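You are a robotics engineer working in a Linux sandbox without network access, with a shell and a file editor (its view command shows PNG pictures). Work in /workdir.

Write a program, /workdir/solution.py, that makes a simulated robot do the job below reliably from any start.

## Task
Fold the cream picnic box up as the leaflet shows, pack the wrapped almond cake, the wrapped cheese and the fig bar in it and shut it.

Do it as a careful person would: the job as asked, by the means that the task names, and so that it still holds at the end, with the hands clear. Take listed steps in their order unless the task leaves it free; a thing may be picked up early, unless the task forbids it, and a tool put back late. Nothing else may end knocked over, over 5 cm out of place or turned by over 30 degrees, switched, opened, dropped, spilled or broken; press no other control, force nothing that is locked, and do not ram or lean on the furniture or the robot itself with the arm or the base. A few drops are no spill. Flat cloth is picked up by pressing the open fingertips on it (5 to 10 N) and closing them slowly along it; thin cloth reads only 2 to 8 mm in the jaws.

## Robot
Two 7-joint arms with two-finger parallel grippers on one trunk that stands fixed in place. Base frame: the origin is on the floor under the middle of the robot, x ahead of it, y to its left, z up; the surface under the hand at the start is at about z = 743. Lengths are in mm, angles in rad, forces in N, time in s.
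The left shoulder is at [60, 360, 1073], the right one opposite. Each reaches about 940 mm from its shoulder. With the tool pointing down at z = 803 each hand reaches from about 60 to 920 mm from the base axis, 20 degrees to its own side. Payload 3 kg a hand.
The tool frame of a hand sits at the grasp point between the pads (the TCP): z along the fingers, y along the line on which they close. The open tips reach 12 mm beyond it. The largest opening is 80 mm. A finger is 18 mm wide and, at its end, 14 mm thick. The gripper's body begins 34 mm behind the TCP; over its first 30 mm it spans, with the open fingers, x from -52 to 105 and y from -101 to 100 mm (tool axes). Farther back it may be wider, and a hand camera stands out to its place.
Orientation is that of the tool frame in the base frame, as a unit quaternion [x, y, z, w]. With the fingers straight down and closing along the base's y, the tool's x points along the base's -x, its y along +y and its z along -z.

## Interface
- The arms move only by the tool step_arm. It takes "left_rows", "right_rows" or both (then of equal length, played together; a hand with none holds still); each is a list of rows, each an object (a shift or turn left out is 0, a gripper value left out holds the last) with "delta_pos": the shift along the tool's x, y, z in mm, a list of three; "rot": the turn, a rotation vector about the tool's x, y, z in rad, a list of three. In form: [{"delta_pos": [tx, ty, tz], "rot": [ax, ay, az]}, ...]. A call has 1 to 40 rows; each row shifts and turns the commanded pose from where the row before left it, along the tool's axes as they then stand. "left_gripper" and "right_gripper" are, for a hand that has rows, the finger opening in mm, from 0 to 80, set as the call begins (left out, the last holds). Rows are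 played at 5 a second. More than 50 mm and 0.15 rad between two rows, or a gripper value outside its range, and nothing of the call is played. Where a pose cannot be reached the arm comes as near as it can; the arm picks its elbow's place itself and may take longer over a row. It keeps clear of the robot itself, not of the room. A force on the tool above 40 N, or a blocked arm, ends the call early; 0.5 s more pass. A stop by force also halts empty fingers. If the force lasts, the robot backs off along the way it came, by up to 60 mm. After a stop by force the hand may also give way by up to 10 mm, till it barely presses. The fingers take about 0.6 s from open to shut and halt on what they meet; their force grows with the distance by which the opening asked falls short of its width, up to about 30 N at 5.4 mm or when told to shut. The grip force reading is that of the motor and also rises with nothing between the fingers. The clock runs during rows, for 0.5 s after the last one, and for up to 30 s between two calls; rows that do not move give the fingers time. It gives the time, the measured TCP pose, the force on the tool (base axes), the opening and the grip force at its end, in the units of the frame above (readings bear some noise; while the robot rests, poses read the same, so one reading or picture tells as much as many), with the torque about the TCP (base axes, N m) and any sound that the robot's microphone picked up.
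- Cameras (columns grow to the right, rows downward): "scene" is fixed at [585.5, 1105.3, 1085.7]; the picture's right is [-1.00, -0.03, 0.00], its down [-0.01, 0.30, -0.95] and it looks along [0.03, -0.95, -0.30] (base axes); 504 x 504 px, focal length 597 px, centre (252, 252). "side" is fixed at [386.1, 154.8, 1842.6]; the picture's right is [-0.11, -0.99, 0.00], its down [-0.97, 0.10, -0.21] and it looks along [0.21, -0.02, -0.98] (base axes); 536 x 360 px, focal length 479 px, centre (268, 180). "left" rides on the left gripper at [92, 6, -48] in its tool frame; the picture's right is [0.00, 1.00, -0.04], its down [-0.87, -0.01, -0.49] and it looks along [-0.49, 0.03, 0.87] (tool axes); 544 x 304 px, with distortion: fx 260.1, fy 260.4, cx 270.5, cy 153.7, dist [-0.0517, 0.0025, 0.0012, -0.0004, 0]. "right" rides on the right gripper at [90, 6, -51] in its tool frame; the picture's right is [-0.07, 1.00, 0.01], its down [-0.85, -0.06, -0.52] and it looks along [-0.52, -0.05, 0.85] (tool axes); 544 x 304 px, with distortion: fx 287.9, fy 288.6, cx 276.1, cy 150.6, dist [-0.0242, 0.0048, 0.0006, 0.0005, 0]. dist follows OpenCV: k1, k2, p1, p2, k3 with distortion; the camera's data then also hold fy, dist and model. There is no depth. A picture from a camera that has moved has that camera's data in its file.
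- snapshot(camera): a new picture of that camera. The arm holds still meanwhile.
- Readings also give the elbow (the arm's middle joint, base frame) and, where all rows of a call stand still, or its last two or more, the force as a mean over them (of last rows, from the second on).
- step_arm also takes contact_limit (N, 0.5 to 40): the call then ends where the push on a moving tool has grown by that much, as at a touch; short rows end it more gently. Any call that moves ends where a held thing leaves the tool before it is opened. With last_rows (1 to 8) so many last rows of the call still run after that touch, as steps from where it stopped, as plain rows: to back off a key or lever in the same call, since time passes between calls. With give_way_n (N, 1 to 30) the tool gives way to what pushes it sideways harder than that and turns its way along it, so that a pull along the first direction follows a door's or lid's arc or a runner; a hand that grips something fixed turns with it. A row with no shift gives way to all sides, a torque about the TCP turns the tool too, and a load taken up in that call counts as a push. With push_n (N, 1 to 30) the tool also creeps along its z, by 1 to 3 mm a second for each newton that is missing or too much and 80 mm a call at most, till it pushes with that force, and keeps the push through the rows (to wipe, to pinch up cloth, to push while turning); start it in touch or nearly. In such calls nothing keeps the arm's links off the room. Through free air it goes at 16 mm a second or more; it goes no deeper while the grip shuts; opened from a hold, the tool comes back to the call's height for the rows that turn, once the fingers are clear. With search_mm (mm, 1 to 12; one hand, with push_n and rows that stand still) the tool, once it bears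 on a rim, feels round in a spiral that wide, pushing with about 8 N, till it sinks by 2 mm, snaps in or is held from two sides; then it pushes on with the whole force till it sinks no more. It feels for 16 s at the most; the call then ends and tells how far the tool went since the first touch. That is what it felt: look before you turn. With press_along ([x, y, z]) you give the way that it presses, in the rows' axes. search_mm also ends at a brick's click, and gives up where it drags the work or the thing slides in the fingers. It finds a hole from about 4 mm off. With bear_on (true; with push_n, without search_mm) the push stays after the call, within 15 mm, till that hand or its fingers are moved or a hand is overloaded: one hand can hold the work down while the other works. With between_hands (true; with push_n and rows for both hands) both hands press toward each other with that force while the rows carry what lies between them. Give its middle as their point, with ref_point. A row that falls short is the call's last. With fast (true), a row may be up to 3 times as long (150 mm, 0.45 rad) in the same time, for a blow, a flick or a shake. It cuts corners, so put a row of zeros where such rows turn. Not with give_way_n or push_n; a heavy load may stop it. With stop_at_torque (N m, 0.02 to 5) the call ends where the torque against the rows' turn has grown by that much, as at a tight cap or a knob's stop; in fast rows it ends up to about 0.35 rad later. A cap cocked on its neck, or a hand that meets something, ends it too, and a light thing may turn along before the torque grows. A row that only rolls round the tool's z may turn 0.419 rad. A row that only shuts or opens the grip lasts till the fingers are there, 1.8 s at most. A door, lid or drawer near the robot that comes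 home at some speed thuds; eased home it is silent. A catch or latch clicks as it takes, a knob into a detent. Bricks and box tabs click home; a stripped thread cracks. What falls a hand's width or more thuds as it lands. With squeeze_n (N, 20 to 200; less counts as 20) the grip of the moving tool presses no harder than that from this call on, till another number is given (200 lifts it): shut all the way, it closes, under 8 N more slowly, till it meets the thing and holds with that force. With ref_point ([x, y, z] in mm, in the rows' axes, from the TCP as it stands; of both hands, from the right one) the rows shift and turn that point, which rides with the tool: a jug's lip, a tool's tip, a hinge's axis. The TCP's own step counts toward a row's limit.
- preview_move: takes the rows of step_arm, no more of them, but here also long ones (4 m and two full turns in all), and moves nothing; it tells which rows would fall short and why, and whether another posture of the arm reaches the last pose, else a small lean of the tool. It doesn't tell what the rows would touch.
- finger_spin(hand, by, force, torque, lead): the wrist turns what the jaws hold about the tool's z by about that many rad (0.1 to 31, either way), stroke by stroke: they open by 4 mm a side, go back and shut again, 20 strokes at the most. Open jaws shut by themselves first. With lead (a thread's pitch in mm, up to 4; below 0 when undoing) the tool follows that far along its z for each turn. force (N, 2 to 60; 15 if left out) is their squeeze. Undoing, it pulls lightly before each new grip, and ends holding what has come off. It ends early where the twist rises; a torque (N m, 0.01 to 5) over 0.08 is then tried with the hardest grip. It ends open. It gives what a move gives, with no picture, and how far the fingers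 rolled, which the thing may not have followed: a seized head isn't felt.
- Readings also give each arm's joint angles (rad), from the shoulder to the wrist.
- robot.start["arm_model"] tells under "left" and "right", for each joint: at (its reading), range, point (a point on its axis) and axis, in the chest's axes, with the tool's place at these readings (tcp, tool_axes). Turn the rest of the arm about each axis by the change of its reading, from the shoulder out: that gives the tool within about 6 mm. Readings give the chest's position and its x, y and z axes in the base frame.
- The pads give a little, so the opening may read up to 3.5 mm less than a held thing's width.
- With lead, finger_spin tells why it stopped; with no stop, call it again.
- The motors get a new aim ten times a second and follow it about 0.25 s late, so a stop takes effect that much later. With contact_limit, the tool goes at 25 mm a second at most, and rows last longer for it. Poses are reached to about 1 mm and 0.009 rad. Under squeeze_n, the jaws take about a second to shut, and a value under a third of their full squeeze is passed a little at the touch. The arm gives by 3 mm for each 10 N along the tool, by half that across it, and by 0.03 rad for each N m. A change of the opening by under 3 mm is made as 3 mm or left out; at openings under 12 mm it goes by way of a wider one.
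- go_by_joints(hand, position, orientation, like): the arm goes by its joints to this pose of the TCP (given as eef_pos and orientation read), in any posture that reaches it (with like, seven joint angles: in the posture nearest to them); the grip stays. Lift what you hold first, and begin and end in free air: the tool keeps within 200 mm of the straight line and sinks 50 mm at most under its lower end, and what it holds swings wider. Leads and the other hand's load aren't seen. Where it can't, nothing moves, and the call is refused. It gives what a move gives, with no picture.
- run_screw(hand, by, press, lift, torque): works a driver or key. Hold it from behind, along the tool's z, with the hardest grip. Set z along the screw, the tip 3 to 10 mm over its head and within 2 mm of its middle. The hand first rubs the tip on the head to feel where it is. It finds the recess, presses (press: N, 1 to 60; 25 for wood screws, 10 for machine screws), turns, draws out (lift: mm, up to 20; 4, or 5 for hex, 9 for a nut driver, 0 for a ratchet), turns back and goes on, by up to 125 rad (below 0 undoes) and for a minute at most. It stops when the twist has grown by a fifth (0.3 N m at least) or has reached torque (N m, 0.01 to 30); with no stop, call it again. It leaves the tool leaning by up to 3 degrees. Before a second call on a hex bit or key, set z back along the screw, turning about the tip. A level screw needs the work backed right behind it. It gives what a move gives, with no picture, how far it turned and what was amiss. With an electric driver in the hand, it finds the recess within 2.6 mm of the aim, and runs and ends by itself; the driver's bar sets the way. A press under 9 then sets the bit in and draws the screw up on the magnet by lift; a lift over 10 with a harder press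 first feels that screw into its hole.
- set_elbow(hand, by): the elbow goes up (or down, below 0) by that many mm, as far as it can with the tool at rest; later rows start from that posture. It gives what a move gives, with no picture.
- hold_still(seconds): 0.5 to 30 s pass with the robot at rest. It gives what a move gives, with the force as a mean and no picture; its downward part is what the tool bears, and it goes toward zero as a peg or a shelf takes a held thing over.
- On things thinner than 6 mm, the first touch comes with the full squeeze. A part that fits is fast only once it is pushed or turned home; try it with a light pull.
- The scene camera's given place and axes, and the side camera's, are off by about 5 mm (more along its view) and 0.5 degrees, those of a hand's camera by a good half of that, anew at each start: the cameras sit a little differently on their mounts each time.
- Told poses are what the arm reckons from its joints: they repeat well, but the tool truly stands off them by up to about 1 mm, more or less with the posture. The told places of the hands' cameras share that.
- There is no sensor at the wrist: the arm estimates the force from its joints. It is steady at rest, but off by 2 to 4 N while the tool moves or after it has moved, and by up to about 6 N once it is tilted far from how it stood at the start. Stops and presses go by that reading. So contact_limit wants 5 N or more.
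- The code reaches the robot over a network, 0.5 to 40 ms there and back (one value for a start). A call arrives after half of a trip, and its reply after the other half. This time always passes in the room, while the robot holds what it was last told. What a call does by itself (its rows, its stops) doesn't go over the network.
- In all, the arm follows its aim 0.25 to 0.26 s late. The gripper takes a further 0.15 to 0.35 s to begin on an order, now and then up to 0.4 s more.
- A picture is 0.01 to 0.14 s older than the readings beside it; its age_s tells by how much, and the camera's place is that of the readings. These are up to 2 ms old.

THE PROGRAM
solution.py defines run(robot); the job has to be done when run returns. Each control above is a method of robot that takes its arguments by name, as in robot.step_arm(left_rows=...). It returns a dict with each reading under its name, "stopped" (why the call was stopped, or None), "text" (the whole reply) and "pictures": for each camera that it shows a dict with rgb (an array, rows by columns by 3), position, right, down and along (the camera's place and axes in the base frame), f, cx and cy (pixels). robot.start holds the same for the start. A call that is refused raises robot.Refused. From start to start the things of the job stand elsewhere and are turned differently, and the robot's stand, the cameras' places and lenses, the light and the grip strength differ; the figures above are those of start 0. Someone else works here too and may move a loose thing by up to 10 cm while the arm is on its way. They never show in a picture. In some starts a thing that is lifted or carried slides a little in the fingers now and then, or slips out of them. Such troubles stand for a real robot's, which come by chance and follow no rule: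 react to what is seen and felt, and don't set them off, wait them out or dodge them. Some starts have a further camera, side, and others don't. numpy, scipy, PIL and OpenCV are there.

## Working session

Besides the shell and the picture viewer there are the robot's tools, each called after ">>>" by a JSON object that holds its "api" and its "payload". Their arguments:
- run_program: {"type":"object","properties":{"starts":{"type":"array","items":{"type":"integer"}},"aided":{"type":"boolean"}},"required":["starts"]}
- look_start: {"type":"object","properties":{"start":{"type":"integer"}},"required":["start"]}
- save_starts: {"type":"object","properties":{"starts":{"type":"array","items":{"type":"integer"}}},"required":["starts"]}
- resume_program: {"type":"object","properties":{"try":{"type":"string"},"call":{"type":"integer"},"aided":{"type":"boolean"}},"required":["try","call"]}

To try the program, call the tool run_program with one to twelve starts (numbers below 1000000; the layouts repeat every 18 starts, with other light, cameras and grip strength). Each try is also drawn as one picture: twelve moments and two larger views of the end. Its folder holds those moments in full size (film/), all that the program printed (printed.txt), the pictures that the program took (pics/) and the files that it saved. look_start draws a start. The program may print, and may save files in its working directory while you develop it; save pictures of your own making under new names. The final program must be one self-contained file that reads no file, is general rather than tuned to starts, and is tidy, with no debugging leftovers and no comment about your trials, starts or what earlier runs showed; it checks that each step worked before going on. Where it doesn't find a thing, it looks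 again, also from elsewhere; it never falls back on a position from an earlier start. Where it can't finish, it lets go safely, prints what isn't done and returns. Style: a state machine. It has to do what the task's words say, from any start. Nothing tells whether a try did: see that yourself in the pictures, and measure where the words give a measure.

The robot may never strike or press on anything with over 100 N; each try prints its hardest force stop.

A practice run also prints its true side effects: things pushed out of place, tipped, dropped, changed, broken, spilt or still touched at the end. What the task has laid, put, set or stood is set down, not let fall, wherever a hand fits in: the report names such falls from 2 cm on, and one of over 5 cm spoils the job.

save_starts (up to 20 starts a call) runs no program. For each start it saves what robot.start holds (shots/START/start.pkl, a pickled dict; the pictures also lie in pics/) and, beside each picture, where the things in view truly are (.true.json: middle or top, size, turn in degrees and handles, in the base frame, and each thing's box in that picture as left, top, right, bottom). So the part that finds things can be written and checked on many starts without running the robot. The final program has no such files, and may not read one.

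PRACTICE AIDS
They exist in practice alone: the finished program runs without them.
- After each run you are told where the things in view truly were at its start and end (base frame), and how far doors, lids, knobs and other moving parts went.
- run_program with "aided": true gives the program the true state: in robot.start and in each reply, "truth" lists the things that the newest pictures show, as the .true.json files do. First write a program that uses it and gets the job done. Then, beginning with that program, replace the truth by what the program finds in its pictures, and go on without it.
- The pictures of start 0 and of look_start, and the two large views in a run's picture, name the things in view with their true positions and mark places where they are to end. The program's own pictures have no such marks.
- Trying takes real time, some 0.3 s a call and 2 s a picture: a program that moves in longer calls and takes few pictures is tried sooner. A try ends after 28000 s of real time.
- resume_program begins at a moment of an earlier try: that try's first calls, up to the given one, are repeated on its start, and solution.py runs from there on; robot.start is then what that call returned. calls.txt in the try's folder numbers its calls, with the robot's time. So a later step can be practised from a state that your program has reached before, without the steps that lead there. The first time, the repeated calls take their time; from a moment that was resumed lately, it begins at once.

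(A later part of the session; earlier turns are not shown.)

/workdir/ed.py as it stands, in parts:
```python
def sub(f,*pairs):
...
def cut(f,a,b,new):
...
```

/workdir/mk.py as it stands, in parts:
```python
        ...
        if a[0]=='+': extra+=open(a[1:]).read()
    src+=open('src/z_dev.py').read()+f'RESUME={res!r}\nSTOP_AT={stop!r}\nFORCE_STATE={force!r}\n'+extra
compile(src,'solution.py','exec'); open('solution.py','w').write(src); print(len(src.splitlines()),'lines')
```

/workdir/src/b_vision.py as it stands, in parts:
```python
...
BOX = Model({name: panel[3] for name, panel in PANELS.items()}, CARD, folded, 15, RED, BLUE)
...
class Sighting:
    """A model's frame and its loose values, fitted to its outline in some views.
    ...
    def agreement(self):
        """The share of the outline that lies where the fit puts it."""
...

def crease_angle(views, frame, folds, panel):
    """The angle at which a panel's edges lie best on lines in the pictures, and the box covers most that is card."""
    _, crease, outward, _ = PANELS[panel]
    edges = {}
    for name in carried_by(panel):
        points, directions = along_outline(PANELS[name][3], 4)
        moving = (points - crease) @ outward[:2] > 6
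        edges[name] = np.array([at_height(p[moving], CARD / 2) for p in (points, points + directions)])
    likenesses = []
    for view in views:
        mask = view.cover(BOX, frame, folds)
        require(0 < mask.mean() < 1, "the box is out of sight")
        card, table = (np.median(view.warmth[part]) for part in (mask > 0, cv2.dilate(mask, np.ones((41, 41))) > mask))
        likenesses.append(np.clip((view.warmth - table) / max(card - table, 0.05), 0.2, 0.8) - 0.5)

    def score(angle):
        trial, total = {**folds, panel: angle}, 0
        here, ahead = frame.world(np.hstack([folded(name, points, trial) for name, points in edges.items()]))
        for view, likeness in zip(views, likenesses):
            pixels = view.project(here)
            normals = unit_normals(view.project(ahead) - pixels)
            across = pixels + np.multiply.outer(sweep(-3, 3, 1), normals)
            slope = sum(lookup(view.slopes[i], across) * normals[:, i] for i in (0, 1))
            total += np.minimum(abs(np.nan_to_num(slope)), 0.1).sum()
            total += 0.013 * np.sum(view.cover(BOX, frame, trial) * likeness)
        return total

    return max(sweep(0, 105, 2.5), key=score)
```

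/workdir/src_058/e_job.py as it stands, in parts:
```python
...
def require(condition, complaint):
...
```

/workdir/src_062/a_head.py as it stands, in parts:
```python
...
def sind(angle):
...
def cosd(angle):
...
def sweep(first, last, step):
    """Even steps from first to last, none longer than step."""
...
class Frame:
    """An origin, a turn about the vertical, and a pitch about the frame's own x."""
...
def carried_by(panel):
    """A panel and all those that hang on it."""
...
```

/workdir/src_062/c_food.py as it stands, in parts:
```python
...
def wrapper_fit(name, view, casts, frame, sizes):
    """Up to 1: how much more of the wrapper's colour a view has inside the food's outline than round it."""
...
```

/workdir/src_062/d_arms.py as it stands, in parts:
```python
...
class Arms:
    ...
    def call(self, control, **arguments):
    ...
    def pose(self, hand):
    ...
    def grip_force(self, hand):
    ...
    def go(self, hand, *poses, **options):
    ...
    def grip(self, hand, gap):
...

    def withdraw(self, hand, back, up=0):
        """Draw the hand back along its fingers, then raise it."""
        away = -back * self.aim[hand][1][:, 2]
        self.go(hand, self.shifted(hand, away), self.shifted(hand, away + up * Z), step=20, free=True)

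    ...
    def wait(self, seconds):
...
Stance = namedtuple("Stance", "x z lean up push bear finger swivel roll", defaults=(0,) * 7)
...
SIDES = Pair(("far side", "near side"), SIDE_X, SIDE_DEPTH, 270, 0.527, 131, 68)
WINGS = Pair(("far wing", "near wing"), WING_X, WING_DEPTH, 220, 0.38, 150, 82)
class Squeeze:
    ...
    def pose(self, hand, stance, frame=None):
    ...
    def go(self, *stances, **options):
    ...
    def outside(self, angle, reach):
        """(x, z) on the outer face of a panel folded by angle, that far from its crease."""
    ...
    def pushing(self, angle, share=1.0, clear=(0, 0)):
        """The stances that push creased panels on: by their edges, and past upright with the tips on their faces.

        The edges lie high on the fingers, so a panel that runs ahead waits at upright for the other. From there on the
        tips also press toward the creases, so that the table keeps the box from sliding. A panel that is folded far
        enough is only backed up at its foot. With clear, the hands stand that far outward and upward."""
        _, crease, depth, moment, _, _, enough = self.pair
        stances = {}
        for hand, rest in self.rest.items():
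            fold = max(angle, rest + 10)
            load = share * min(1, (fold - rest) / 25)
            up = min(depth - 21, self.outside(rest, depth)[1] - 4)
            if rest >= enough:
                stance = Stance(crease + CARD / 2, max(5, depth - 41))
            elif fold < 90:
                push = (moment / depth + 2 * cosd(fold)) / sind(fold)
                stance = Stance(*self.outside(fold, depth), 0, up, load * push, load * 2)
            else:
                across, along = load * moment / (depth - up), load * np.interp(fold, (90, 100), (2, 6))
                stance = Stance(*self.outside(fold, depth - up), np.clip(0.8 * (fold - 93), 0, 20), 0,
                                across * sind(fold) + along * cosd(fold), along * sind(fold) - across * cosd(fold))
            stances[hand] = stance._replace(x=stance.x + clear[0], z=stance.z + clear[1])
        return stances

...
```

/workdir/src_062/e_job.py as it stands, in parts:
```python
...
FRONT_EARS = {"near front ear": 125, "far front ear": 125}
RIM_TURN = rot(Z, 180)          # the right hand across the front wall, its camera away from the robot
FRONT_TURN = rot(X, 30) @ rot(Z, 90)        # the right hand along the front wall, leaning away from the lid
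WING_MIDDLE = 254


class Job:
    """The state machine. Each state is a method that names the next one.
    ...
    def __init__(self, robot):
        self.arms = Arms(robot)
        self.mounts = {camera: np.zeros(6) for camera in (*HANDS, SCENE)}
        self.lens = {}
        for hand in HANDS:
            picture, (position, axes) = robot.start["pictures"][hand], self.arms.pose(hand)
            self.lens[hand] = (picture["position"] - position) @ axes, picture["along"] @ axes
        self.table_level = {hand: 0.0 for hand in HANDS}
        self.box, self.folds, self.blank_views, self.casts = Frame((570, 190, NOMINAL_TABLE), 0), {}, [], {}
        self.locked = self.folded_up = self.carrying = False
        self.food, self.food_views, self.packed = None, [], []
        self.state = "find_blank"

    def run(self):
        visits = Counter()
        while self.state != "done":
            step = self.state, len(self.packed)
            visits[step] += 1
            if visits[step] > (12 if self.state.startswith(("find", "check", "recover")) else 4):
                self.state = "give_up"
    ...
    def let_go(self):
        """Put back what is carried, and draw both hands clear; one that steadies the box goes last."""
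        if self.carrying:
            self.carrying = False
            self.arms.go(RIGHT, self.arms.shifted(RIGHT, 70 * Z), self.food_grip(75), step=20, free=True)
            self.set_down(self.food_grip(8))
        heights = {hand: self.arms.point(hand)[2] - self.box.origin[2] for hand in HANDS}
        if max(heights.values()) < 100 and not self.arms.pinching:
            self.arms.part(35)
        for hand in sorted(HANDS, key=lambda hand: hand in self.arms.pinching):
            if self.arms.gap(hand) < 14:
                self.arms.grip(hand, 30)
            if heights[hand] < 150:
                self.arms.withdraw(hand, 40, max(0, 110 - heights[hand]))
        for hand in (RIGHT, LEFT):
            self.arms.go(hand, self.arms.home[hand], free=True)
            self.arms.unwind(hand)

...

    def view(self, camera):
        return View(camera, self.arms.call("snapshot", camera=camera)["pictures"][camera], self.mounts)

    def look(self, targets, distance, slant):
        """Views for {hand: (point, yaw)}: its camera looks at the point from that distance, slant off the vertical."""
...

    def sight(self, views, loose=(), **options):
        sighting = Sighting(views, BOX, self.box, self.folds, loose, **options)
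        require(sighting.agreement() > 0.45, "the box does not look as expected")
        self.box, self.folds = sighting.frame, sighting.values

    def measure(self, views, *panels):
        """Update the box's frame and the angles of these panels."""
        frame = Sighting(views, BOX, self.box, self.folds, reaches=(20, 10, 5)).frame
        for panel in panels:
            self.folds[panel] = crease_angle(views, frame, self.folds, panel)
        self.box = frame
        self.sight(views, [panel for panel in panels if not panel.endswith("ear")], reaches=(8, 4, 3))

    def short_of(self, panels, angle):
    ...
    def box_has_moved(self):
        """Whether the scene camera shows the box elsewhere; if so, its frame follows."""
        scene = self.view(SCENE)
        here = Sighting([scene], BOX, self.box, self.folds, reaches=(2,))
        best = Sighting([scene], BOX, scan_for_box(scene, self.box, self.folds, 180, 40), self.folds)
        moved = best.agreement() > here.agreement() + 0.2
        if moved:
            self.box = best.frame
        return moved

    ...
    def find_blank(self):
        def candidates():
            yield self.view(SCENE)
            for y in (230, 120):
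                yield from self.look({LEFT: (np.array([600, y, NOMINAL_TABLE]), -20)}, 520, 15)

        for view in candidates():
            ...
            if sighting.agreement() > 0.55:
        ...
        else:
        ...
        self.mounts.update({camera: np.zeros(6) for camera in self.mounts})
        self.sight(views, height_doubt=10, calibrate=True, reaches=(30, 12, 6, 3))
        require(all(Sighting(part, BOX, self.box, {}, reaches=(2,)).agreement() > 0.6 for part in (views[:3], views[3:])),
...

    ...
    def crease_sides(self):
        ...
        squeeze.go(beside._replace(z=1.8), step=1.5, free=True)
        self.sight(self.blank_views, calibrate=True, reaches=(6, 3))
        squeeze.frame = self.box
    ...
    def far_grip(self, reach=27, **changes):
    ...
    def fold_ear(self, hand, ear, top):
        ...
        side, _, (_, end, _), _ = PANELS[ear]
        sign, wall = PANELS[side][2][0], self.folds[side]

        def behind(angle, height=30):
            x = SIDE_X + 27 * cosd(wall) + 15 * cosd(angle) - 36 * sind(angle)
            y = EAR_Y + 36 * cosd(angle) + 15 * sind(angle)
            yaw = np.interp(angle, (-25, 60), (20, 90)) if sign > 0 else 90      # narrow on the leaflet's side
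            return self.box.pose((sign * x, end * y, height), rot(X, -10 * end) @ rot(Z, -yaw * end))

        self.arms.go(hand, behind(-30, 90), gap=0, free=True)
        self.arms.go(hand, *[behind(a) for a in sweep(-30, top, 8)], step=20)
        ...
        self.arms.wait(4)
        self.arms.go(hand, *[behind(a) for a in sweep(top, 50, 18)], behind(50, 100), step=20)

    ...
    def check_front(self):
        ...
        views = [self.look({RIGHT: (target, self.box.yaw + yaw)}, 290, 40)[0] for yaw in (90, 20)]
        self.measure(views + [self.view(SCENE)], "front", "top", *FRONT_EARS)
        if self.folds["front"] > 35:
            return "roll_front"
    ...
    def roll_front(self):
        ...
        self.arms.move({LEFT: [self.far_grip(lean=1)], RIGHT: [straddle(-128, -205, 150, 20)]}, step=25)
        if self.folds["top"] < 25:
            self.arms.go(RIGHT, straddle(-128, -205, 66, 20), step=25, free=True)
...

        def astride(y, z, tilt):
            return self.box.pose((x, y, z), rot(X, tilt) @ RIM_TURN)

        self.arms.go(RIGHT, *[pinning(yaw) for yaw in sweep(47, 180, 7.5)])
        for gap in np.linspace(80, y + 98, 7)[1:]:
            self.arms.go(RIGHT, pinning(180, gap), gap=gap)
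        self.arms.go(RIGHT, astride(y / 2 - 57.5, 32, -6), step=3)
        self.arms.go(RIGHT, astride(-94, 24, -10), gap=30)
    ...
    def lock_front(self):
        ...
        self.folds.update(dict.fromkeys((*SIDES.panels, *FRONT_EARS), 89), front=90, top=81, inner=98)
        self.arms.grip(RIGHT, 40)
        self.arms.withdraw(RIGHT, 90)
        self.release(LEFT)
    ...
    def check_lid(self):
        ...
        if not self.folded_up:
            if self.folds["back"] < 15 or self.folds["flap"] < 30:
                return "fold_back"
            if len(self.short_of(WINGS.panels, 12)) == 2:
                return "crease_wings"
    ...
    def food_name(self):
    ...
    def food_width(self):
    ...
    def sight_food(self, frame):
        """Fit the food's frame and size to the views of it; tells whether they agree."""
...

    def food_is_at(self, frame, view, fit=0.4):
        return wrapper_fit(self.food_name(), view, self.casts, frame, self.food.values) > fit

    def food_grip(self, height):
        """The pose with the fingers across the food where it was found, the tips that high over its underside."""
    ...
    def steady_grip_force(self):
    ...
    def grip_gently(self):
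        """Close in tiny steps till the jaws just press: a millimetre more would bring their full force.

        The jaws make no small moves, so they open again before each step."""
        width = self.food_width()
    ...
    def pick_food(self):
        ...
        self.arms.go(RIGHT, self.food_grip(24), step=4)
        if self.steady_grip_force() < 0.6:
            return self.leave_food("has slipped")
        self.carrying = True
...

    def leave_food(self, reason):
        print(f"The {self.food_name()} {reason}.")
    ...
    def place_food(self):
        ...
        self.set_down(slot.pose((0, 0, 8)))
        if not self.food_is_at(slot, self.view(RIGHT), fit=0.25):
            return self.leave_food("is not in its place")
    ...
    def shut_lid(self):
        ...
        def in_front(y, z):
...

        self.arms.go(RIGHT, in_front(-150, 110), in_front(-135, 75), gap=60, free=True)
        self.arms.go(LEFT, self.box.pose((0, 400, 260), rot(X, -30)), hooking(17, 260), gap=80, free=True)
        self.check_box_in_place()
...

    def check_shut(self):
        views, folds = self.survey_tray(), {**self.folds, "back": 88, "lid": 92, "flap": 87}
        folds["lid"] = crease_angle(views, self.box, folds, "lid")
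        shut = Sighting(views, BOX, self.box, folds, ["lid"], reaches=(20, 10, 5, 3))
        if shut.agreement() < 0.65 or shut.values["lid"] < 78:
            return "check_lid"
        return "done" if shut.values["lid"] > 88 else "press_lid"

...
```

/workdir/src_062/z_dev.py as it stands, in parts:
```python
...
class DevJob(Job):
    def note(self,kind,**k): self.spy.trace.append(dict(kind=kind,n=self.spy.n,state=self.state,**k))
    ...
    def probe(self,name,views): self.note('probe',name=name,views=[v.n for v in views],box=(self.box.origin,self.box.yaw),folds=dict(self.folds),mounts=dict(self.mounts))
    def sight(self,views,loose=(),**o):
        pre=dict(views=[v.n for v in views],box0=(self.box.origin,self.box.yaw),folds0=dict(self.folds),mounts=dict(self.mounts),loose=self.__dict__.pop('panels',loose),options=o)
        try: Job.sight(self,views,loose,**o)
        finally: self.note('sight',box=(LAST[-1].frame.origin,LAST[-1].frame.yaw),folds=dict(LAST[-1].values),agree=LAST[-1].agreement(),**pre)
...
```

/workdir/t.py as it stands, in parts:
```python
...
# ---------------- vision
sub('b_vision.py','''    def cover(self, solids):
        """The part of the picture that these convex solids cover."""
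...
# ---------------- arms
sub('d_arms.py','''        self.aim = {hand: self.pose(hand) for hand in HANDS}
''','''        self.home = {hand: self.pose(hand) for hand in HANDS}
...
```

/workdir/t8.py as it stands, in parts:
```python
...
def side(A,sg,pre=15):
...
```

```bash
cd /workdir && python3 tv.py 61_180 lock_front | head -14; echo; for s in 181 182 190 194; do python3 tv.py 61_$s lock_front | grep -v 'withdr\|releas\|look'; echo; done
```

```text
126 lock_f:1084 R(-50,-96,19.5)F(0,3,2) R=90 I=63
127 lock_f:1085 R(-50,-100,20.1)F(-4,-3,5)g0.0>11.7/39.1 L=88 R=89 F=90 T=72 I=109 box=494,298,742,3/0
128 lock_f:1086 R(-51,-98,20.0)F(-2,1,-0) R=88 T=64 I=115 box=493,298,743,3/0
129 lock_f:1087 box=494,298,743,3/0
130 lock_f:1088 R(-49,-99,20.0)F(-3,-2,1) L=89 R=89 T=76 I=104 box=494,298,743,4/0
131 lock_f:1089 R(-49,-101,18.3)F(0,-1,-0)g20.0>19.9/0.0 L=88 R=88 I=103 box=493,297,742,3/0
132 lock_f:1090 R(-49,-98,8.7)F(-1,-4,7) L=89 R=89 T=77 I=102
133 lock_f:1084 R(-50,-97,18.6)F(0,-1,-2) R=88 T=78 I=101 box=492,298,743,3/0
134 lock_f:1085 R(-49,-99,19.5)F(-2,-1,0)g0.0>11.4/38.6 R=89 T=75 I=105 box=493,298,743,3/0
135 lock_f:1086 R(-49,-98,20.4)F(0,0,-3) L=88 R=88 T=64 I=116 box=492,297,743,3/0
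136 lock_f:1087
137 lock_f:1088 R(-49,-100,20.4)F(2,1,3) T=73 I=107
138 lock_f:1089 R(-49,-101,18.3)F(-1,-1,-0)g20.0>19.8/0.1 I=106 box=493,297,742,3/0
139 lock_f:1090 R(-49,-99,8.9)F(-2,-2,5) T=76 I=103

128 lock_f:1084 R(-50,-95,21.1)F(2,1,7) RF=91 I=56 box=496,288,749,4/0
129 lock_f:1085 R(-50,-98,19.9)F(2,0,3)g0.0>19.6/21.4 L=89 R=89 RF=90 T=74 I=94 box=496,289,749,4/0
130 lock_f:1086 R(-51,-98,19.8)F(0,-3,0) L=88 T=70 I=110 box=496,291,750,4/0
131 lock_f:1087 box=496,290,749,4/0
132 lock_f:1088 R(-50,-100,19.2)F(-2,-4,3) L=89 T=80 I=100 heard: click, click
133 lock_f:1089 R(-50,-100,18.5)F(3,0,0)g20.0>20.2/0.0 box=495,289,749,4/0
134 lock_f:1090 R(-50,-98,8.9)F(1,-2,9)
135 lock_f:1096 R(-50,-98,9.1)F(2,-1,3)g40.0>40.3/0.1
136 lock_f:1097 R(-50,-99,96.0)F(1,1,-0)

127 lock_f:1084 R(-48,-95,20.4)F(1,2,7) RF=90 I=60
128 lock_f:1085 R(-49,-100,21.6)F(-3,-4,10)g0.0>11.5/40.4 L=89 T=69 I=111 box=497,294,746,2/0
129 lock_f:1086 R(-50,-98,21.4)F(0,2,3) R=89 T=61 I=119 box=496,293,746,2/0
130 lock_f:1087
131 lock_f:1088 R(-49,-100,20.7)F(-2,-1,7) T=76 I=104 box=497,293,746,2/0
132 lock_f:1089 R(-49,-100,20.9)F(-1,0,2)g20.0>19.8/0.0 L=88 T=74 I=105 box=496,293,746,2/0
133 lock_f:1090 R(-48,-98,9.1)F(0,-2,7) L=89 T=79 I=100
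134 lock_f:1084 R(-48,-97,18.3)F(1,0,1) T=80 box=495,293,746,2/0
135 lock_f:1085 R(-48,-100,18.8)F(-1,0,2)g0.0>11.8/39.5 T=79 I=102 box=495,294,746,2/0 heard: click, click
136 lock_f:1086 R(-49,-99,18.8)F(2,2,-2) T=71 I=109 box=495,292,746,2/0
137 lock_f:1087 box=495,293,747,2/0
138 lock_f:1088 R(-48,-100,19.3)F(-1,0,2) T=80 I=101 box=495,292,747,2/1 heard: click, click
139 lock_f:1089 R(-48,-101,18.5)F(-1,0,0)g20.0>19.8/0.1 T=79 I=100 box=496,292,746,2/0
140 lock_f:1090 R(-48,-99,9.2)F(-1,-1,7)
141 lock_f:1096 R(-48,-99,9.3)F(0,0,1)g40.0>39.8/0.0 box=496,293,746,2/0
142 lock_f:1097 R(-49,-100,95.3)F(1,0,0)

114 lock_f:1084 R(-50,-95,20.8)F(2,2,2) RF=91 I=59
115 lock_f:1085 R(-50,-98,20.6)F(-1,-3,6)g0.0>19.5/26.3 L=89 R=89 RF=90 LB=91 T=74 I=94 box=507,304,738,4/0
116 lock_f:1086 R(-51,-98,20.3)F(-1,-2,3) L=88 T=68 I=112 box=507,305,739,3/0
117 lock_f:1087 T=69 I=111 box=507,305,738,3/0
118 lock_f:1088 R(-51,-101,19.1)F(-1,-3,2) L=89 T=80 I=101 box=507,304,738,3/0 heard: click, click
119 lock_f:1089 R(-50,-101,17.7)F(1,0,-1)g20.0>20.5/0.1 T=79 I=100 box=506,304,738,3/0
120 lock_f:1090 R(-50,-98,9.0)F(1,-1,7)
121 lock_f:1096 R(-50,-98,9.2)F(1,0,-1)g40.0>40.3/0.1
122 lock_f:1097 R(-51,-99,94.8)F(2,-1,-2)

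130 lock_f:1084 R(-50,-95,19.9)F(1,2,3) RF=91 T=96 I=58
131 lock_f:1085 R(-50,-100,20.7)F(-4,-7,8)g0.0>11.8/35.2 L=89 RF=90 T=69 I=111 box=493,292,739,4/0
132 lock_f:1086 R(-51,-98,20.5)F(-2,-4,4) R=89 T=64 I=116 B=-1 box=492,292,740,3/0
133 lock_f:1087
134 lock_f:1088 R(-50,-100,20.0)F(-3,-5,4) T=78 I=102 B=0 box=492,291,739,4/0
135 lock_f:1089 R(-50,-100,18.7)F(-1,-1,0)g20.0>20.2/0.1 L=88 T=77 box=490,290,739,3/0
136 lock_f:1090 R(-49,-98,8.5)F(-3,-4,6) L=89 T=80 I=99 heard: click, click
137 lock_f:1096 R(-49,-98,8.6)F(-1,-1,0)g40.0>40.0/0.0 box=490,290,739,4/0
138 lock_f:1097 R(-50,-98,96.0)F(-1,0,-0)
```

```bash
cd /workdir && python3 sv.py 61 raise_sides; python3 sv.py 61 raise_wings; python3 tv.py 61_188 raise_sides | grep -v 'look\|hover' | head -24
```

```text
061_start180 rest 33/37 | 97/92 dx-0 (95,30)F7,0 (-96,27)F-8,-1 | 136/127 dx2 (78,23)F8,3 (-82,21)F-6,4
061_start181 rest 33/36 | 97/96 dx-0 (94,28)F6,0 (-96,29)F-8,1 | 134/135 dx-1 (78,21)F4,6 (-80,22)F-5,5
061_start182 rest 34/36 | 95/93 dx-0 (95,28)F7,2 (-97,29)F-7,2 | 135/131 dx-0 (79,21)F4,6 (-82,21)F-5,5
061_start188 rest 34/36 | 100/92 dx2 (96,31)F6,1 (-96,23)F-7,0 | 144/72 dx12 (81,25)F13,4 (-88,11)F-14,-1
061_start188 rest 83/48 | 103/92 dx3 (100,12)F8,2 (-94,22)F-8,0 | 137/74 dx14 (101,15)F7,7 (-85,13)F-10,-1
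061_start188 rest 83/52 | 121/86 dx5 (92,21)F6,2 (-99,11)F-2,-0 | 139/91 dx1 (82,17)F6,9 (-99,10)F-3,0
061_start188 rest 93/74 | 103/93 dx3 (99,12)F6,2 (-94,22)F-8,2 | 136/76 dx14 (101,14)F7,7 (-86,13)F-8,-1
061_start190 rest 34/36 | 96/97 dx-0 (96,29)F3,1 (-96,27)F-6,-0 | 134/134 dx-1 (79,22)F2,3 (-82,20)F-4,4
061_start192 rest 32/38 | 95/96 dx-1 (95,30)F6,1 (-97,28)F-9,-0 | 134/133 dx-1 (77,23)F4,7 (-82,21)F-5,5
061_start193 rest 32/37 | 95/93 dx1 (96,29)F8,1 (-96,26)F-9,-0 | 139/114 dx6 (81,23)F8,6 (-84,18)F-9,4
061_start193 rest 80/65 | 93/99 dx1 (99,11)F8,-1 (-93,23)F-8,1 | 95/127 dx2 (99,11)F7,-1 (-84,16)F-7,6
061_start194 rest 33/36 | 95/95 dx-1 (95,28)F9,1 (-97,27)F-9,0 | 135/134 dx-1 (79,21)F5,9 (-81,20)F-7,5
061_start195 rest 33/36 | 95/95 dx0 (96,29)F8,-0 (-96,28)F-7,2 | 135/132 dx0 (79,21)F6,5 (-81,20)F-4,4
061_start181 rest 35/36 | 92/92 dx1 (93,24)F6,0 (-93,24)F-7,2 | 154/152 dx1 (73,12)F4,4 (-74,13)F-1,7
061_start182 rest 34/36 | 93/92 dx-0 (92,23)F9,1 (-93,24)F-9,0 | 156/156 dx0 (73,11)F4,6 (-73,12)F-5,6
061_start190 rest 37/33 | 92/95 dx-1 (92,22)F7,-1 (-93,26)F-5,-0 | 70/172 dx-22 (75,9)F4,-0 (-73,13)F-5,4
061_start190 rest 50/101 | 92/101 dx-2 (91,21)F5,0 (-96,3)F-8,-0 | 156/101 dx-1 (74,10)F3,6 (-96,3)F-6,-1
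061_start192 rest 34/36 | 93/97 dx-1 (92,23)F13,4 (-92,25)F-11,2 | 149/157 dx-4 (72,13)F3,8 (-75,13)F-6,6
061_start193 rest 34/35 | 93/94 dx0 (92,24)F9,-0 (-93,23)F-10,1 | 155/151 dx0 (73,12)F6,6 (-74,12)F-5,7
061_start194 rest 0/1 | 0/1 dx-0 (91,51)F-0,-0 (-90,38)F-2,-0 | 0/1 dx-0 (48,26)F-1,2 (-61,18)F-1,-0
061_start194 rest 34/37 | 81/113 dx-8 (92,26)F6,10 (-91,26)F-9,3 | 71/172 dx-20 (74,9)F7,2 (-75,12)F-8,5
061_start194 rest 43/101 | 93/101 dx-2 (91,21)F8,3 (-96,3)F-8,-1 | 152/101 dx-2 (75,11)F5,6 (-96,4)F-9,-1
061_start195 rest 35/35 | 95/95 dx1 (92,23)F9,0 (-92,22)F-7,1 | 155/153 dx1 (74,12)F5,5 (-74,12)F-1,5
36 raise_:932 L(150,200,201.2)F(0,-1,0) R(-170,-191,170.1)F(1,-2,-0)
37 raise_:933 L(170,-1,70.8)F(0,0,-0)g70.0>69.9/0.1
38 raise_:933 R(-165,1,71.0)F(0,-4,0)g70.0>69.9/0.1
40 raise_:935 L(169,1,7.1)F(1,0,-1) R(-165,-1,7.0)F(1,-4,-1)
41 raise_:935 L(146,-0,14.1)F(6,0,5) R(-142,1,11.3)F(-8,-5,3) L=45 R=44 box=501,305,732,3/0
42 raise_:935 L(146,-2,13.0)F(4,1,3) R(-141,-1,10.9)F(-5,-1,4) L=46 box=501,304,732,3/0
43 raise_:938 L(104,-1,31.2)F(6,-1,1) R(-104,1,23.4)F(-7,-2,0) L=92 R=100 box=502,303,732,3/0
44 raise_:938 L(90,-0,23.6)F(15,1,6) R(-96,1,8.1)F(-14,-4,-2) L=72 R=141 RF=-7 RB=-7 F=0 box=512,304,735,3/2
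45 raise_:938 L(89,0,22.1)F(13,1,4) R(-96,1,8.4)F(-14,-4,-1) R=144 RF=-17 RB=-18
46 raise_:938 L(127,-1,25.9)F(-1,-1,0) R(-127,-0,18.1)F(1,-2,-2) L=48 R=85 RF=-4 RB=-4 RW=1 box=515,303,732,3/0
47 raise_:939 L(148,-0,130.6)F(1,-1,1) R(-148,-1,128.1)F(0,-2,-1) R=83 box=514,303,732,3/0
52 raise_:932 L(150,200,200.0)F(-1,0,0) R(-169,-190,170.0)F(-1,-5,-1)
53 raise_:933 L(133,-1,71.2)F(1,-2,-0)g70.0>69.9/0.1
54 raise_:933 R(-154,0,77.0)F(0,-4,-1)g70.0>69.9/0.0
56 raise_:935 L(133,1,6.6)F(0,-1,2) R(-155,-0,11.1)F(0,-3,0)
57 raise_:935 L(108,-0,11.1)F(4,-1,-0) R(-129,1,16.4)F(-4,-4,0) L=65 R=93 box=515,304,732,3/0
58 raise_:935 L(93,-2,10.8)F(3,1,-1) R(-141,-2,15.3)F(-1,-2,1) L=68 box=500,302,732,3/0
59 raise_:938 L(109,-0,11.9)F(8,-1,2) R(-103,0,22.1)F(-8,-1,0) L=92 R=103 box=504,302,733,3/1
60 raise_:938 L(110,-1,14.6)F(7,-2,6) R(-93,1,10.0)F(-10,-1,-0) L=74 R=137 B=1 box=515,303,736,3/2
61 raise_:938 L(110,-1,14.6)F(7,-2,7) R(-93,1,9.9)F(-10,-1,-1)
62 raise_:938 L(106,-0,10.3)F(2,-1,-0) R(-127,-0,16.9)F(1,-2,-0) L=66 R=96 box=500,301,739,3/4
63 raise_:939 L(148,0,129.6)F(0,-1,0) R(-148,-0,129.8)F(1,-3,-3) L=52 R=83 B=0 box=505,302,732,3/0
68 raise_:932 L(151,201,199.6)F(0,0,0) R(-170,-190,170.8)F(1,-3,-1)
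69 raise_:933 L(145,-1,81.2)F(0,-1,-1)g70.0>69.9/0.0
```

```bash
cd /workdir && python3 - <<'E'
from ed import *
sub('d_arms.py',
'''        stances = {}
        for hand, rest in self.rest.items():
            fold = max(angle, rest + 10)
            load = share * min(1, (fold - rest) / 25)
            up = min(depth - 21, self.outside(rest, depth)[1] - 4)
            if rest >= enough:
                stance = Stance(crease + CARD / 2, max(5, depth - 41))
''','''        stances, alone = {}, max(self.rest.values()) >= enough
        up = min(17 if alone else depth - 21, self.outside(min(self.rest.values()), depth)[1] - 4)
        for hand, rest in self.rest.items():
            fold = max(angle, rest + 10)
            load = share * min(1, (fold - rest) / 25)
            if rest >= enough:
                stance = Stance(crease + CARD / 2, max(5.5, depth - 43), push=share * np.interp(angle, (60, 90), (0, 6)))
''',
'''across, along = load * moment / (depth - up), load * np.interp(fold, (90, 100), (2, 6))''',
'''across, along = load * moment / (depth - up), load * np.interp(fold, (90, 100), (2, 2 if alone else 6))''',
'''    def withdraw(self, hand''','''    def set_elbow(self, hand, height):
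        with suppress(Setback):
            self.call("set_elbow", hand=hand, by=float(height - self.reading[hand + "_elbow"][2]))

    def withdraw(self, hand''')
sub('b_vision.py',
'''def crease_angle(views, frame, folds, panel):
    """The angle at which a panel's edges lie best on lines in the pictures, and the box covers most that is card."""
''','''def likeliest(views, frame, folds, panel, guesses):
    """The guess at some crease angles with which a panel's edges lie best on lines in the pictures, and the box
    covers most that is card."""
''',
'''    def score(angle):
        trial, total = {**folds, panel: angle}, 0''','''    def score(guess):
        trial, total = {**folds, **guess}, 0''',
'''    return max(sweep(0, 105, 2.5), key=score)''','''    return max(guesses, key=score)''')
sub('e_job.py',
'''        self.state = "find_blank"

    def run(self):
        visits = Counter()
        while self.state != "done":
            step = self.state, len(self.packed)
            visits[step] += 1
            if visits[step] > (12''','''        self.state, self.attempt = "find_blank", 0

    def run(self):
        visits = Counter()
        while self.state != "done":
            step = self.state, len(self.packed)
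            visits[step] += 1
            self.attempt = visits[step]
            if self.attempt > (12''',
'''            if heights[hand] < 150:
                self.arms.withdraw(hand, 40, max(0, 110 - heights[hand]))
''','''            self.arms.withdraw(hand, 40, max(0, 260 - heights[hand]))
''',
'''    def view(self, camera):
''','''    def view(self, camera):
        if camera in HANDS:
            self.arms.wait(0.5)
''',
'''        frame = Sighting(views, BOX, self.box, self.folds, reaches=(20, 10, 5)).frame
        for panel in panels:
            self.folds[panel] = crease_angle(views, frame, self.folds, panel)
        self.box = frame
        self.sight(views, [panel for panel in panels if not panel.endswith("ear")], reaches=(8, 4, 3))
''','''        unsure = [name for panel in panels for name in carried_by(panel)]
        frame = Sighting(views, BOX, self.box, self.folds, ignored=unsure, reaches=(28, 14, 7, 4)).frame
        folds = dict(self.folds)
        for panel in panels:
            folds.update(likeliest(views, frame, folds, panel, self.guesses(panel)))
        self.sight(views, frame, folds, [panel for panel in panels if not panel.endswith("ear")], reaches=(8, 4, 3))

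    def guesses(self, panel):
        """The angles at which a panel may stand, with those of the panels that it has been folded together with."""
        if panel == "front" and "top" in self.folds:
            rolls = [{"top": 0, "inner": 0}, {"top": 55, "inner": 45}]
            return [{"front": angle, **roll} for angle in sweep(35, 70, 2.5) for roll in rolls] + [LOCKED]
        if panel == "back" and self.folds.get("lid", 0) > 0:
            return [{"back": back, "lid": lid} for back in sweep(0, 90, 10) for lid in sweep(0, 90, 10)]
        return [{panel: angle} for angle in sweep(0, 105, 2.5)]
''',
'''    def sight(self, views, loose=(), **options):
        sighting = Sighting(views, BOX, self.box, self.folds, loose, **options)
        require(sighting.agreement() > 0.45,''','''    def sight(self, views, frame, folds, loose=(), **options):
        sighting = Sighting(views, BOX, frame, folds, loose, **options)
        require(sighting.agreement() > 0.36,''',
'''self.sight(views, height_doubt=10, calibrate''','''self.sight(views, self.box, {}, height_doubt=10, calibrate''',
'''self.sight(self.blank_views, calibrate''','''self.sight(self.blank_views, self.box, {}, calibrate''',
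'''self.folds, 180, 40)''','''self.folds, 180, 60)''',
'''WING_MIDDLE = 254
''','''LOCKED = {"front": 90, "top": 81, "inner": 98}
WING_MIDDLE = 254
''',
'''        def behind(angle, height=30):
            x = SIDE_X + 27 * cosd(wall) + 15 * cosd(angle) - 36 * sind(angle)
            y = EAR_Y + 36 * cosd(angle) + 15 * sind(angle)
            yaw = np.interp(angle, (-25, 60), (20, 90)) if sign > 0 else 90      # narrow on the leaflet's side
            return self.box.pose((sign * x, end * y, height), rot(X, -10 * end) @ rot(Z, -yaw * end))

        self.arms.go(hand, behind(-30, 90), gap=0, free=True)''','''        wall_is_free = sign == end

        def behind(angle, lift=0):
            """The fingers turn a narrow, straight flank to a free wall and to the leaflet, which is on the far side."""
            height = 18 if wall_is_free else 30
            x = SIDE_X + (height - CARD) * cosd(wall) + 15 * cosd(angle) - 36 * sind(angle)
            y = EAR_Y + 36 * cosd(angle) + 15 * sind(angle)
            yaw = 15 if wall_is_free else np.interp(angle, (-25, 60), (20, 90)) if sign > 0 else -90
            return self.box.pose((sign * x, end * y, height + lift), rot(X, -10 * end) @ rot(Z, yaw))

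        self.arms.go(hand, behind(-30, 70), gap=0, free=True)''',
'''self.folds[side]

        wall_is''','''self.folds[side]
        wall_is''',
'''behind(50, 100), step=20)''','''behind(50, 80), step=20)''',
'''[self.view(SCENE)], "front", "top", *FRONT_EARS)
''','''[self.view(SCENE)], "front", *FRONT_EARS)
        if self.folds["front"] > 80:
            return "straddle_front"
''',
'''self.folds["flap"] < 30''','''self.folds["flap"] < 25''',
'''            if len(self.short_of(WINGS.panels, 12)) == 2:''','''            if self.short_of(WINGS.panels, 12):''',
'''        self.arms.go(RIGHT, in_front(-150, 110), in_front(-135, 75), gap=60, free=True)
''','''        self.arms.go(RIGHT, in_front(-150, 110), gap=60, free=True)
        self.arms.set_elbow(RIGHT, self.box.origin[2] + 350)
        self.arms.go(RIGHT, in_front(-135, 75), free=True)
''',
'''        folds["lid"] = crease_angle(views, self.box, folds, "lid")
''','''        folds.update(likeliest(views, self.box, folds, "lid", self.guesses("lid")))
''',
'''shut.values["lid"] > 88''','''shut.values["lid"] > 87''',
'''if self.folds["top"] < 25:''','''if self.folds.get("top", 0) < 25:''',
)
cut('e_job.py','''        def astride(y, z, tilt):
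            return self.box.pose((x, y, z), rot(X, tilt) @ RIM_TURN)

        self.arms.go(RIGHT, *[pinning''','        self.arms.go(RIGHT, *[pinning','')
cut('e_job.py','''        self.arms.go(RIGHT, astride(y / 2 - 57.5''','        self.arms.grip(RIGHT, 40)\n        self.arms.withdraw(RIGHT, 90)','''        self.arms.go(RIGHT, self.astride(y / 2 - 57.5, 32, -6), step=3)
        self.arms.go(RIGHT, self.astride(-94, 24, -10), gap=30)
        return "lock_front"

    def astride(self, y, z, tilt):
        """The pose with a finger on either side of the rolled wall."""
        return self.box.pose((-50, y, z), rot(X, tilt) @ RIM_TURN)

    def straddle_front(self):
        self.arms.go(LEFT, self.far_grip(lean=1))
        self.arms.go(RIGHT, self.astride(RIM_Y, 100, 0), gap=50, free=True)
        self.arms.go(RIGHT, self.astride(RIM_Y, 24, 0), step=15)
        return "lock_front"

    def lock_front(self):
        """Pinch the rolled wall and rock the hand: forward lifts the tabs over their slots, back drives them in."""
        for lift_first in (True, False, False, True, False):
            if lift_first:
                self.arms.go(RIGHT, self.astride(-96, 17, -12), step=3, turn=3)
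                self.arms.go(RIGHT, *[self.astride(-99, 17, -12)] * 3, gap=0)
                self.arms.go(RIGHT, self.astride(-97, 18, -4), self.astride(-97, 19, 2), turn=1.5)
                self.arms.wait(3)
                self.arms.clicks = 0
                self.arms.go(RIGHT, self.astride(-97, 19, 9), turn=1.2)
            else:
                self.arms.go(RIGHT, self.astride(-97, 19, 4), step=3, turn=3)
                self.arms.grip(RIGHT, 0)
            self.arms.go(RIGHT, self.astride(-98, 18, 0), self.astride(-100, 17, -7), turn=1.2)
            self.arms.grip(RIGHT, 20)
            self.arms.go(RIGHT, self.astride(RIM_Y, 14, 0), self.astride(RIM_Y, 4, 0), step=1.5)
            if self.arms.clicks >= 2:
                break
        require(self.arms.clicks >= 2, "the front wall's tabs have not clicked")
        self.locked = True
        self.folds.update(dict.fromkeys((*SIDES.panels, *FRONT_EARS), 89), **LOCKED)
''')
cut('e_job.py','''    def food_is_at''','    def food_grip','''    def food_fit(self, frame, view):
        return wrapper_fit(self.food_name(), view, self.casts, frame, self.food.values)

    def food_in_hand(self):
        """The frame of the food if it is where the fingers took it."""
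        position, axes = self.arms.pose(RIGHT)
        return Frame(position - (TIP[2] + 7) * Z, np.degrees(np.arctan2(axes[1, 0], axes[0, 0])))

''')
cut('e_job.py','''        The jaws make no small moves''','    def leave_food','''        The jaws make no small moves, so they open again before each step. The cake is too soft to be felt for sure,
        so they close on it only as far as its width allows."""
        width = self.food_width()
        deepest = 0.7 + 0.3 * self.attempt if self.food_name() == CAKE else 6
        for gap in np.arange(width + 4.5, width - deepest, -0.2):
            self.arms.grip(RIGHT, gap + 4.5)
            self.arms.grip(RIGHT, gap)
            if self.arms.grip_force(RIGHT) > 1 and self.steady_grip_force() > 1.2:
                break

    def pick_food(self):
        self.arms.go(RIGHT, self.food_grip(100), self.food_grip(50), free=True)
        self.food_views.append(self.view(RIGHT))
        if self.food_fit(self.food.frame, self.food_views[-1]) < 0.4 or not self.sight_food(self.food.frame):
            return self.leave_food("has been moved")
        self.arms.go(RIGHT, self.food_grip(30), gap=self.food_width() + 11, free=True)
        if self.food_fit(self.food.frame, self.view(RIGHT)) < 0.4:
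            return self.leave_food("has been moved")
        self.arms.go(RIGHT, self.food_grip(7), step=5)
        self.grip_gently()
        self.arms.go(RIGHT, self.food_grip(24), step=4)
        self.arms.wait(1)
        view = self.view(RIGHT)
        if self.food_fit(self.food_in_hand(), view) < max(0.25, self.food_fit(self.food.frame, view)):
            return self.leave_food("has not come up")
        self.carrying = True
        return "place_food"

''')
sub('e_job.py','''        if self.steady_grip_force() < 0.6:
            return self.leave_food("has slipped")''','''        if self.food_fit(self.food_in_hand(), self.view(RIGHT)) < 0.25:
            return self.leave_food("has slipped")''',
'''if not self.food_is_at(slot, self.view(RIGHT), fit=0.25):''','''if self.food_fit(slot, self.view(RIGHT)) < 0.25:''')
sub('z_dev.py','''    def sight(self,views,loose=(),**o):
        pre=dict(views=[v.n for v in views],box0=(self.box.origin,self.box.yaw),folds0=dict(self.folds),''','''    def sight(self,views,frame,folds,loose=(),**o):
        pre=dict(views=[v.n for v in views],box0=(frame.origin,frame.yaw),folds0=dict(folds),''','Job.sight(self,views,loose,**o)','Job.sight(self,views,frame,folds,loose,**o)')
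cut('z_dev.py','    def food_is_at','    def check_shut','''    def food_fit(self,frame,view):
        w=Job.food_fit(self,frame,view); self.note('text',text=f"w{100*w:.0f}"); return w
''')
E
python3 mk.py; python3 tv.py 61_182 roll_front | tail -12
```

```text
1497 lines
115 roll_f:1052 R(-113,-88,72.7)F(1,-2,4) R=88 LF=88 RF=89 F=85 T=4 I=4 box=494,295,746,1/0
116 roll_f:1055 R(-85,-86,72.0)F(-2,0,2) L=89 R=89 LF=90 RF=90 F=89 box=497,293,746,2/0
117 roll_f:1057 R(-78,-22,48.7)F(-4,-4,13) L=92 F=90 T=70 I=31 box=496,295,746,1/0
118 roll_f:1068 R(-49,-105,46.0)F(-2,0,4) L=88 LF=89 RF=89 F=87 T=84 I=23 box=497,292,746,2/0
119 roll_f:1070 R(-49,-102,45.8)F(-1,-2,4)g73.3>73.0/0.0 LF=90 I=24
120 roll_f:1070 R(-49,-98,45.8)F(0,-2,5)g66.7>67.0/0.0
121 roll_f:1070 R(-49,-95,45.2)F(1,-2,4)g60.0>60.0/0.1 LF=89 F=86 T=85
122 roll_f:1070 R(-49,-92,45.2)F(1,-1,4)g53.3>53.0/0.0 box=496,292,746,2/0
123 roll_f:1070 R(-49,-89,45.1)F(1,-2,4)g46.7>47.0/0.0 LF=90 F=87
124 roll_f:1070 R(-49,-86,45.8)F(1,-2,5)g40.0>40.8/2.7 RF=90 F=88 I=23
125 roll_f:1071 R(-49,-87,36.7)F(-1,0,7) L=90 R=90 LF=92 F=89 T=94 I=30
126 roll_f:1072 R(-49,-94,28.3)F(0,3,8)g30.0>30.2/1.6 LF=90 RF=91 F=90 T=97 I=51
```

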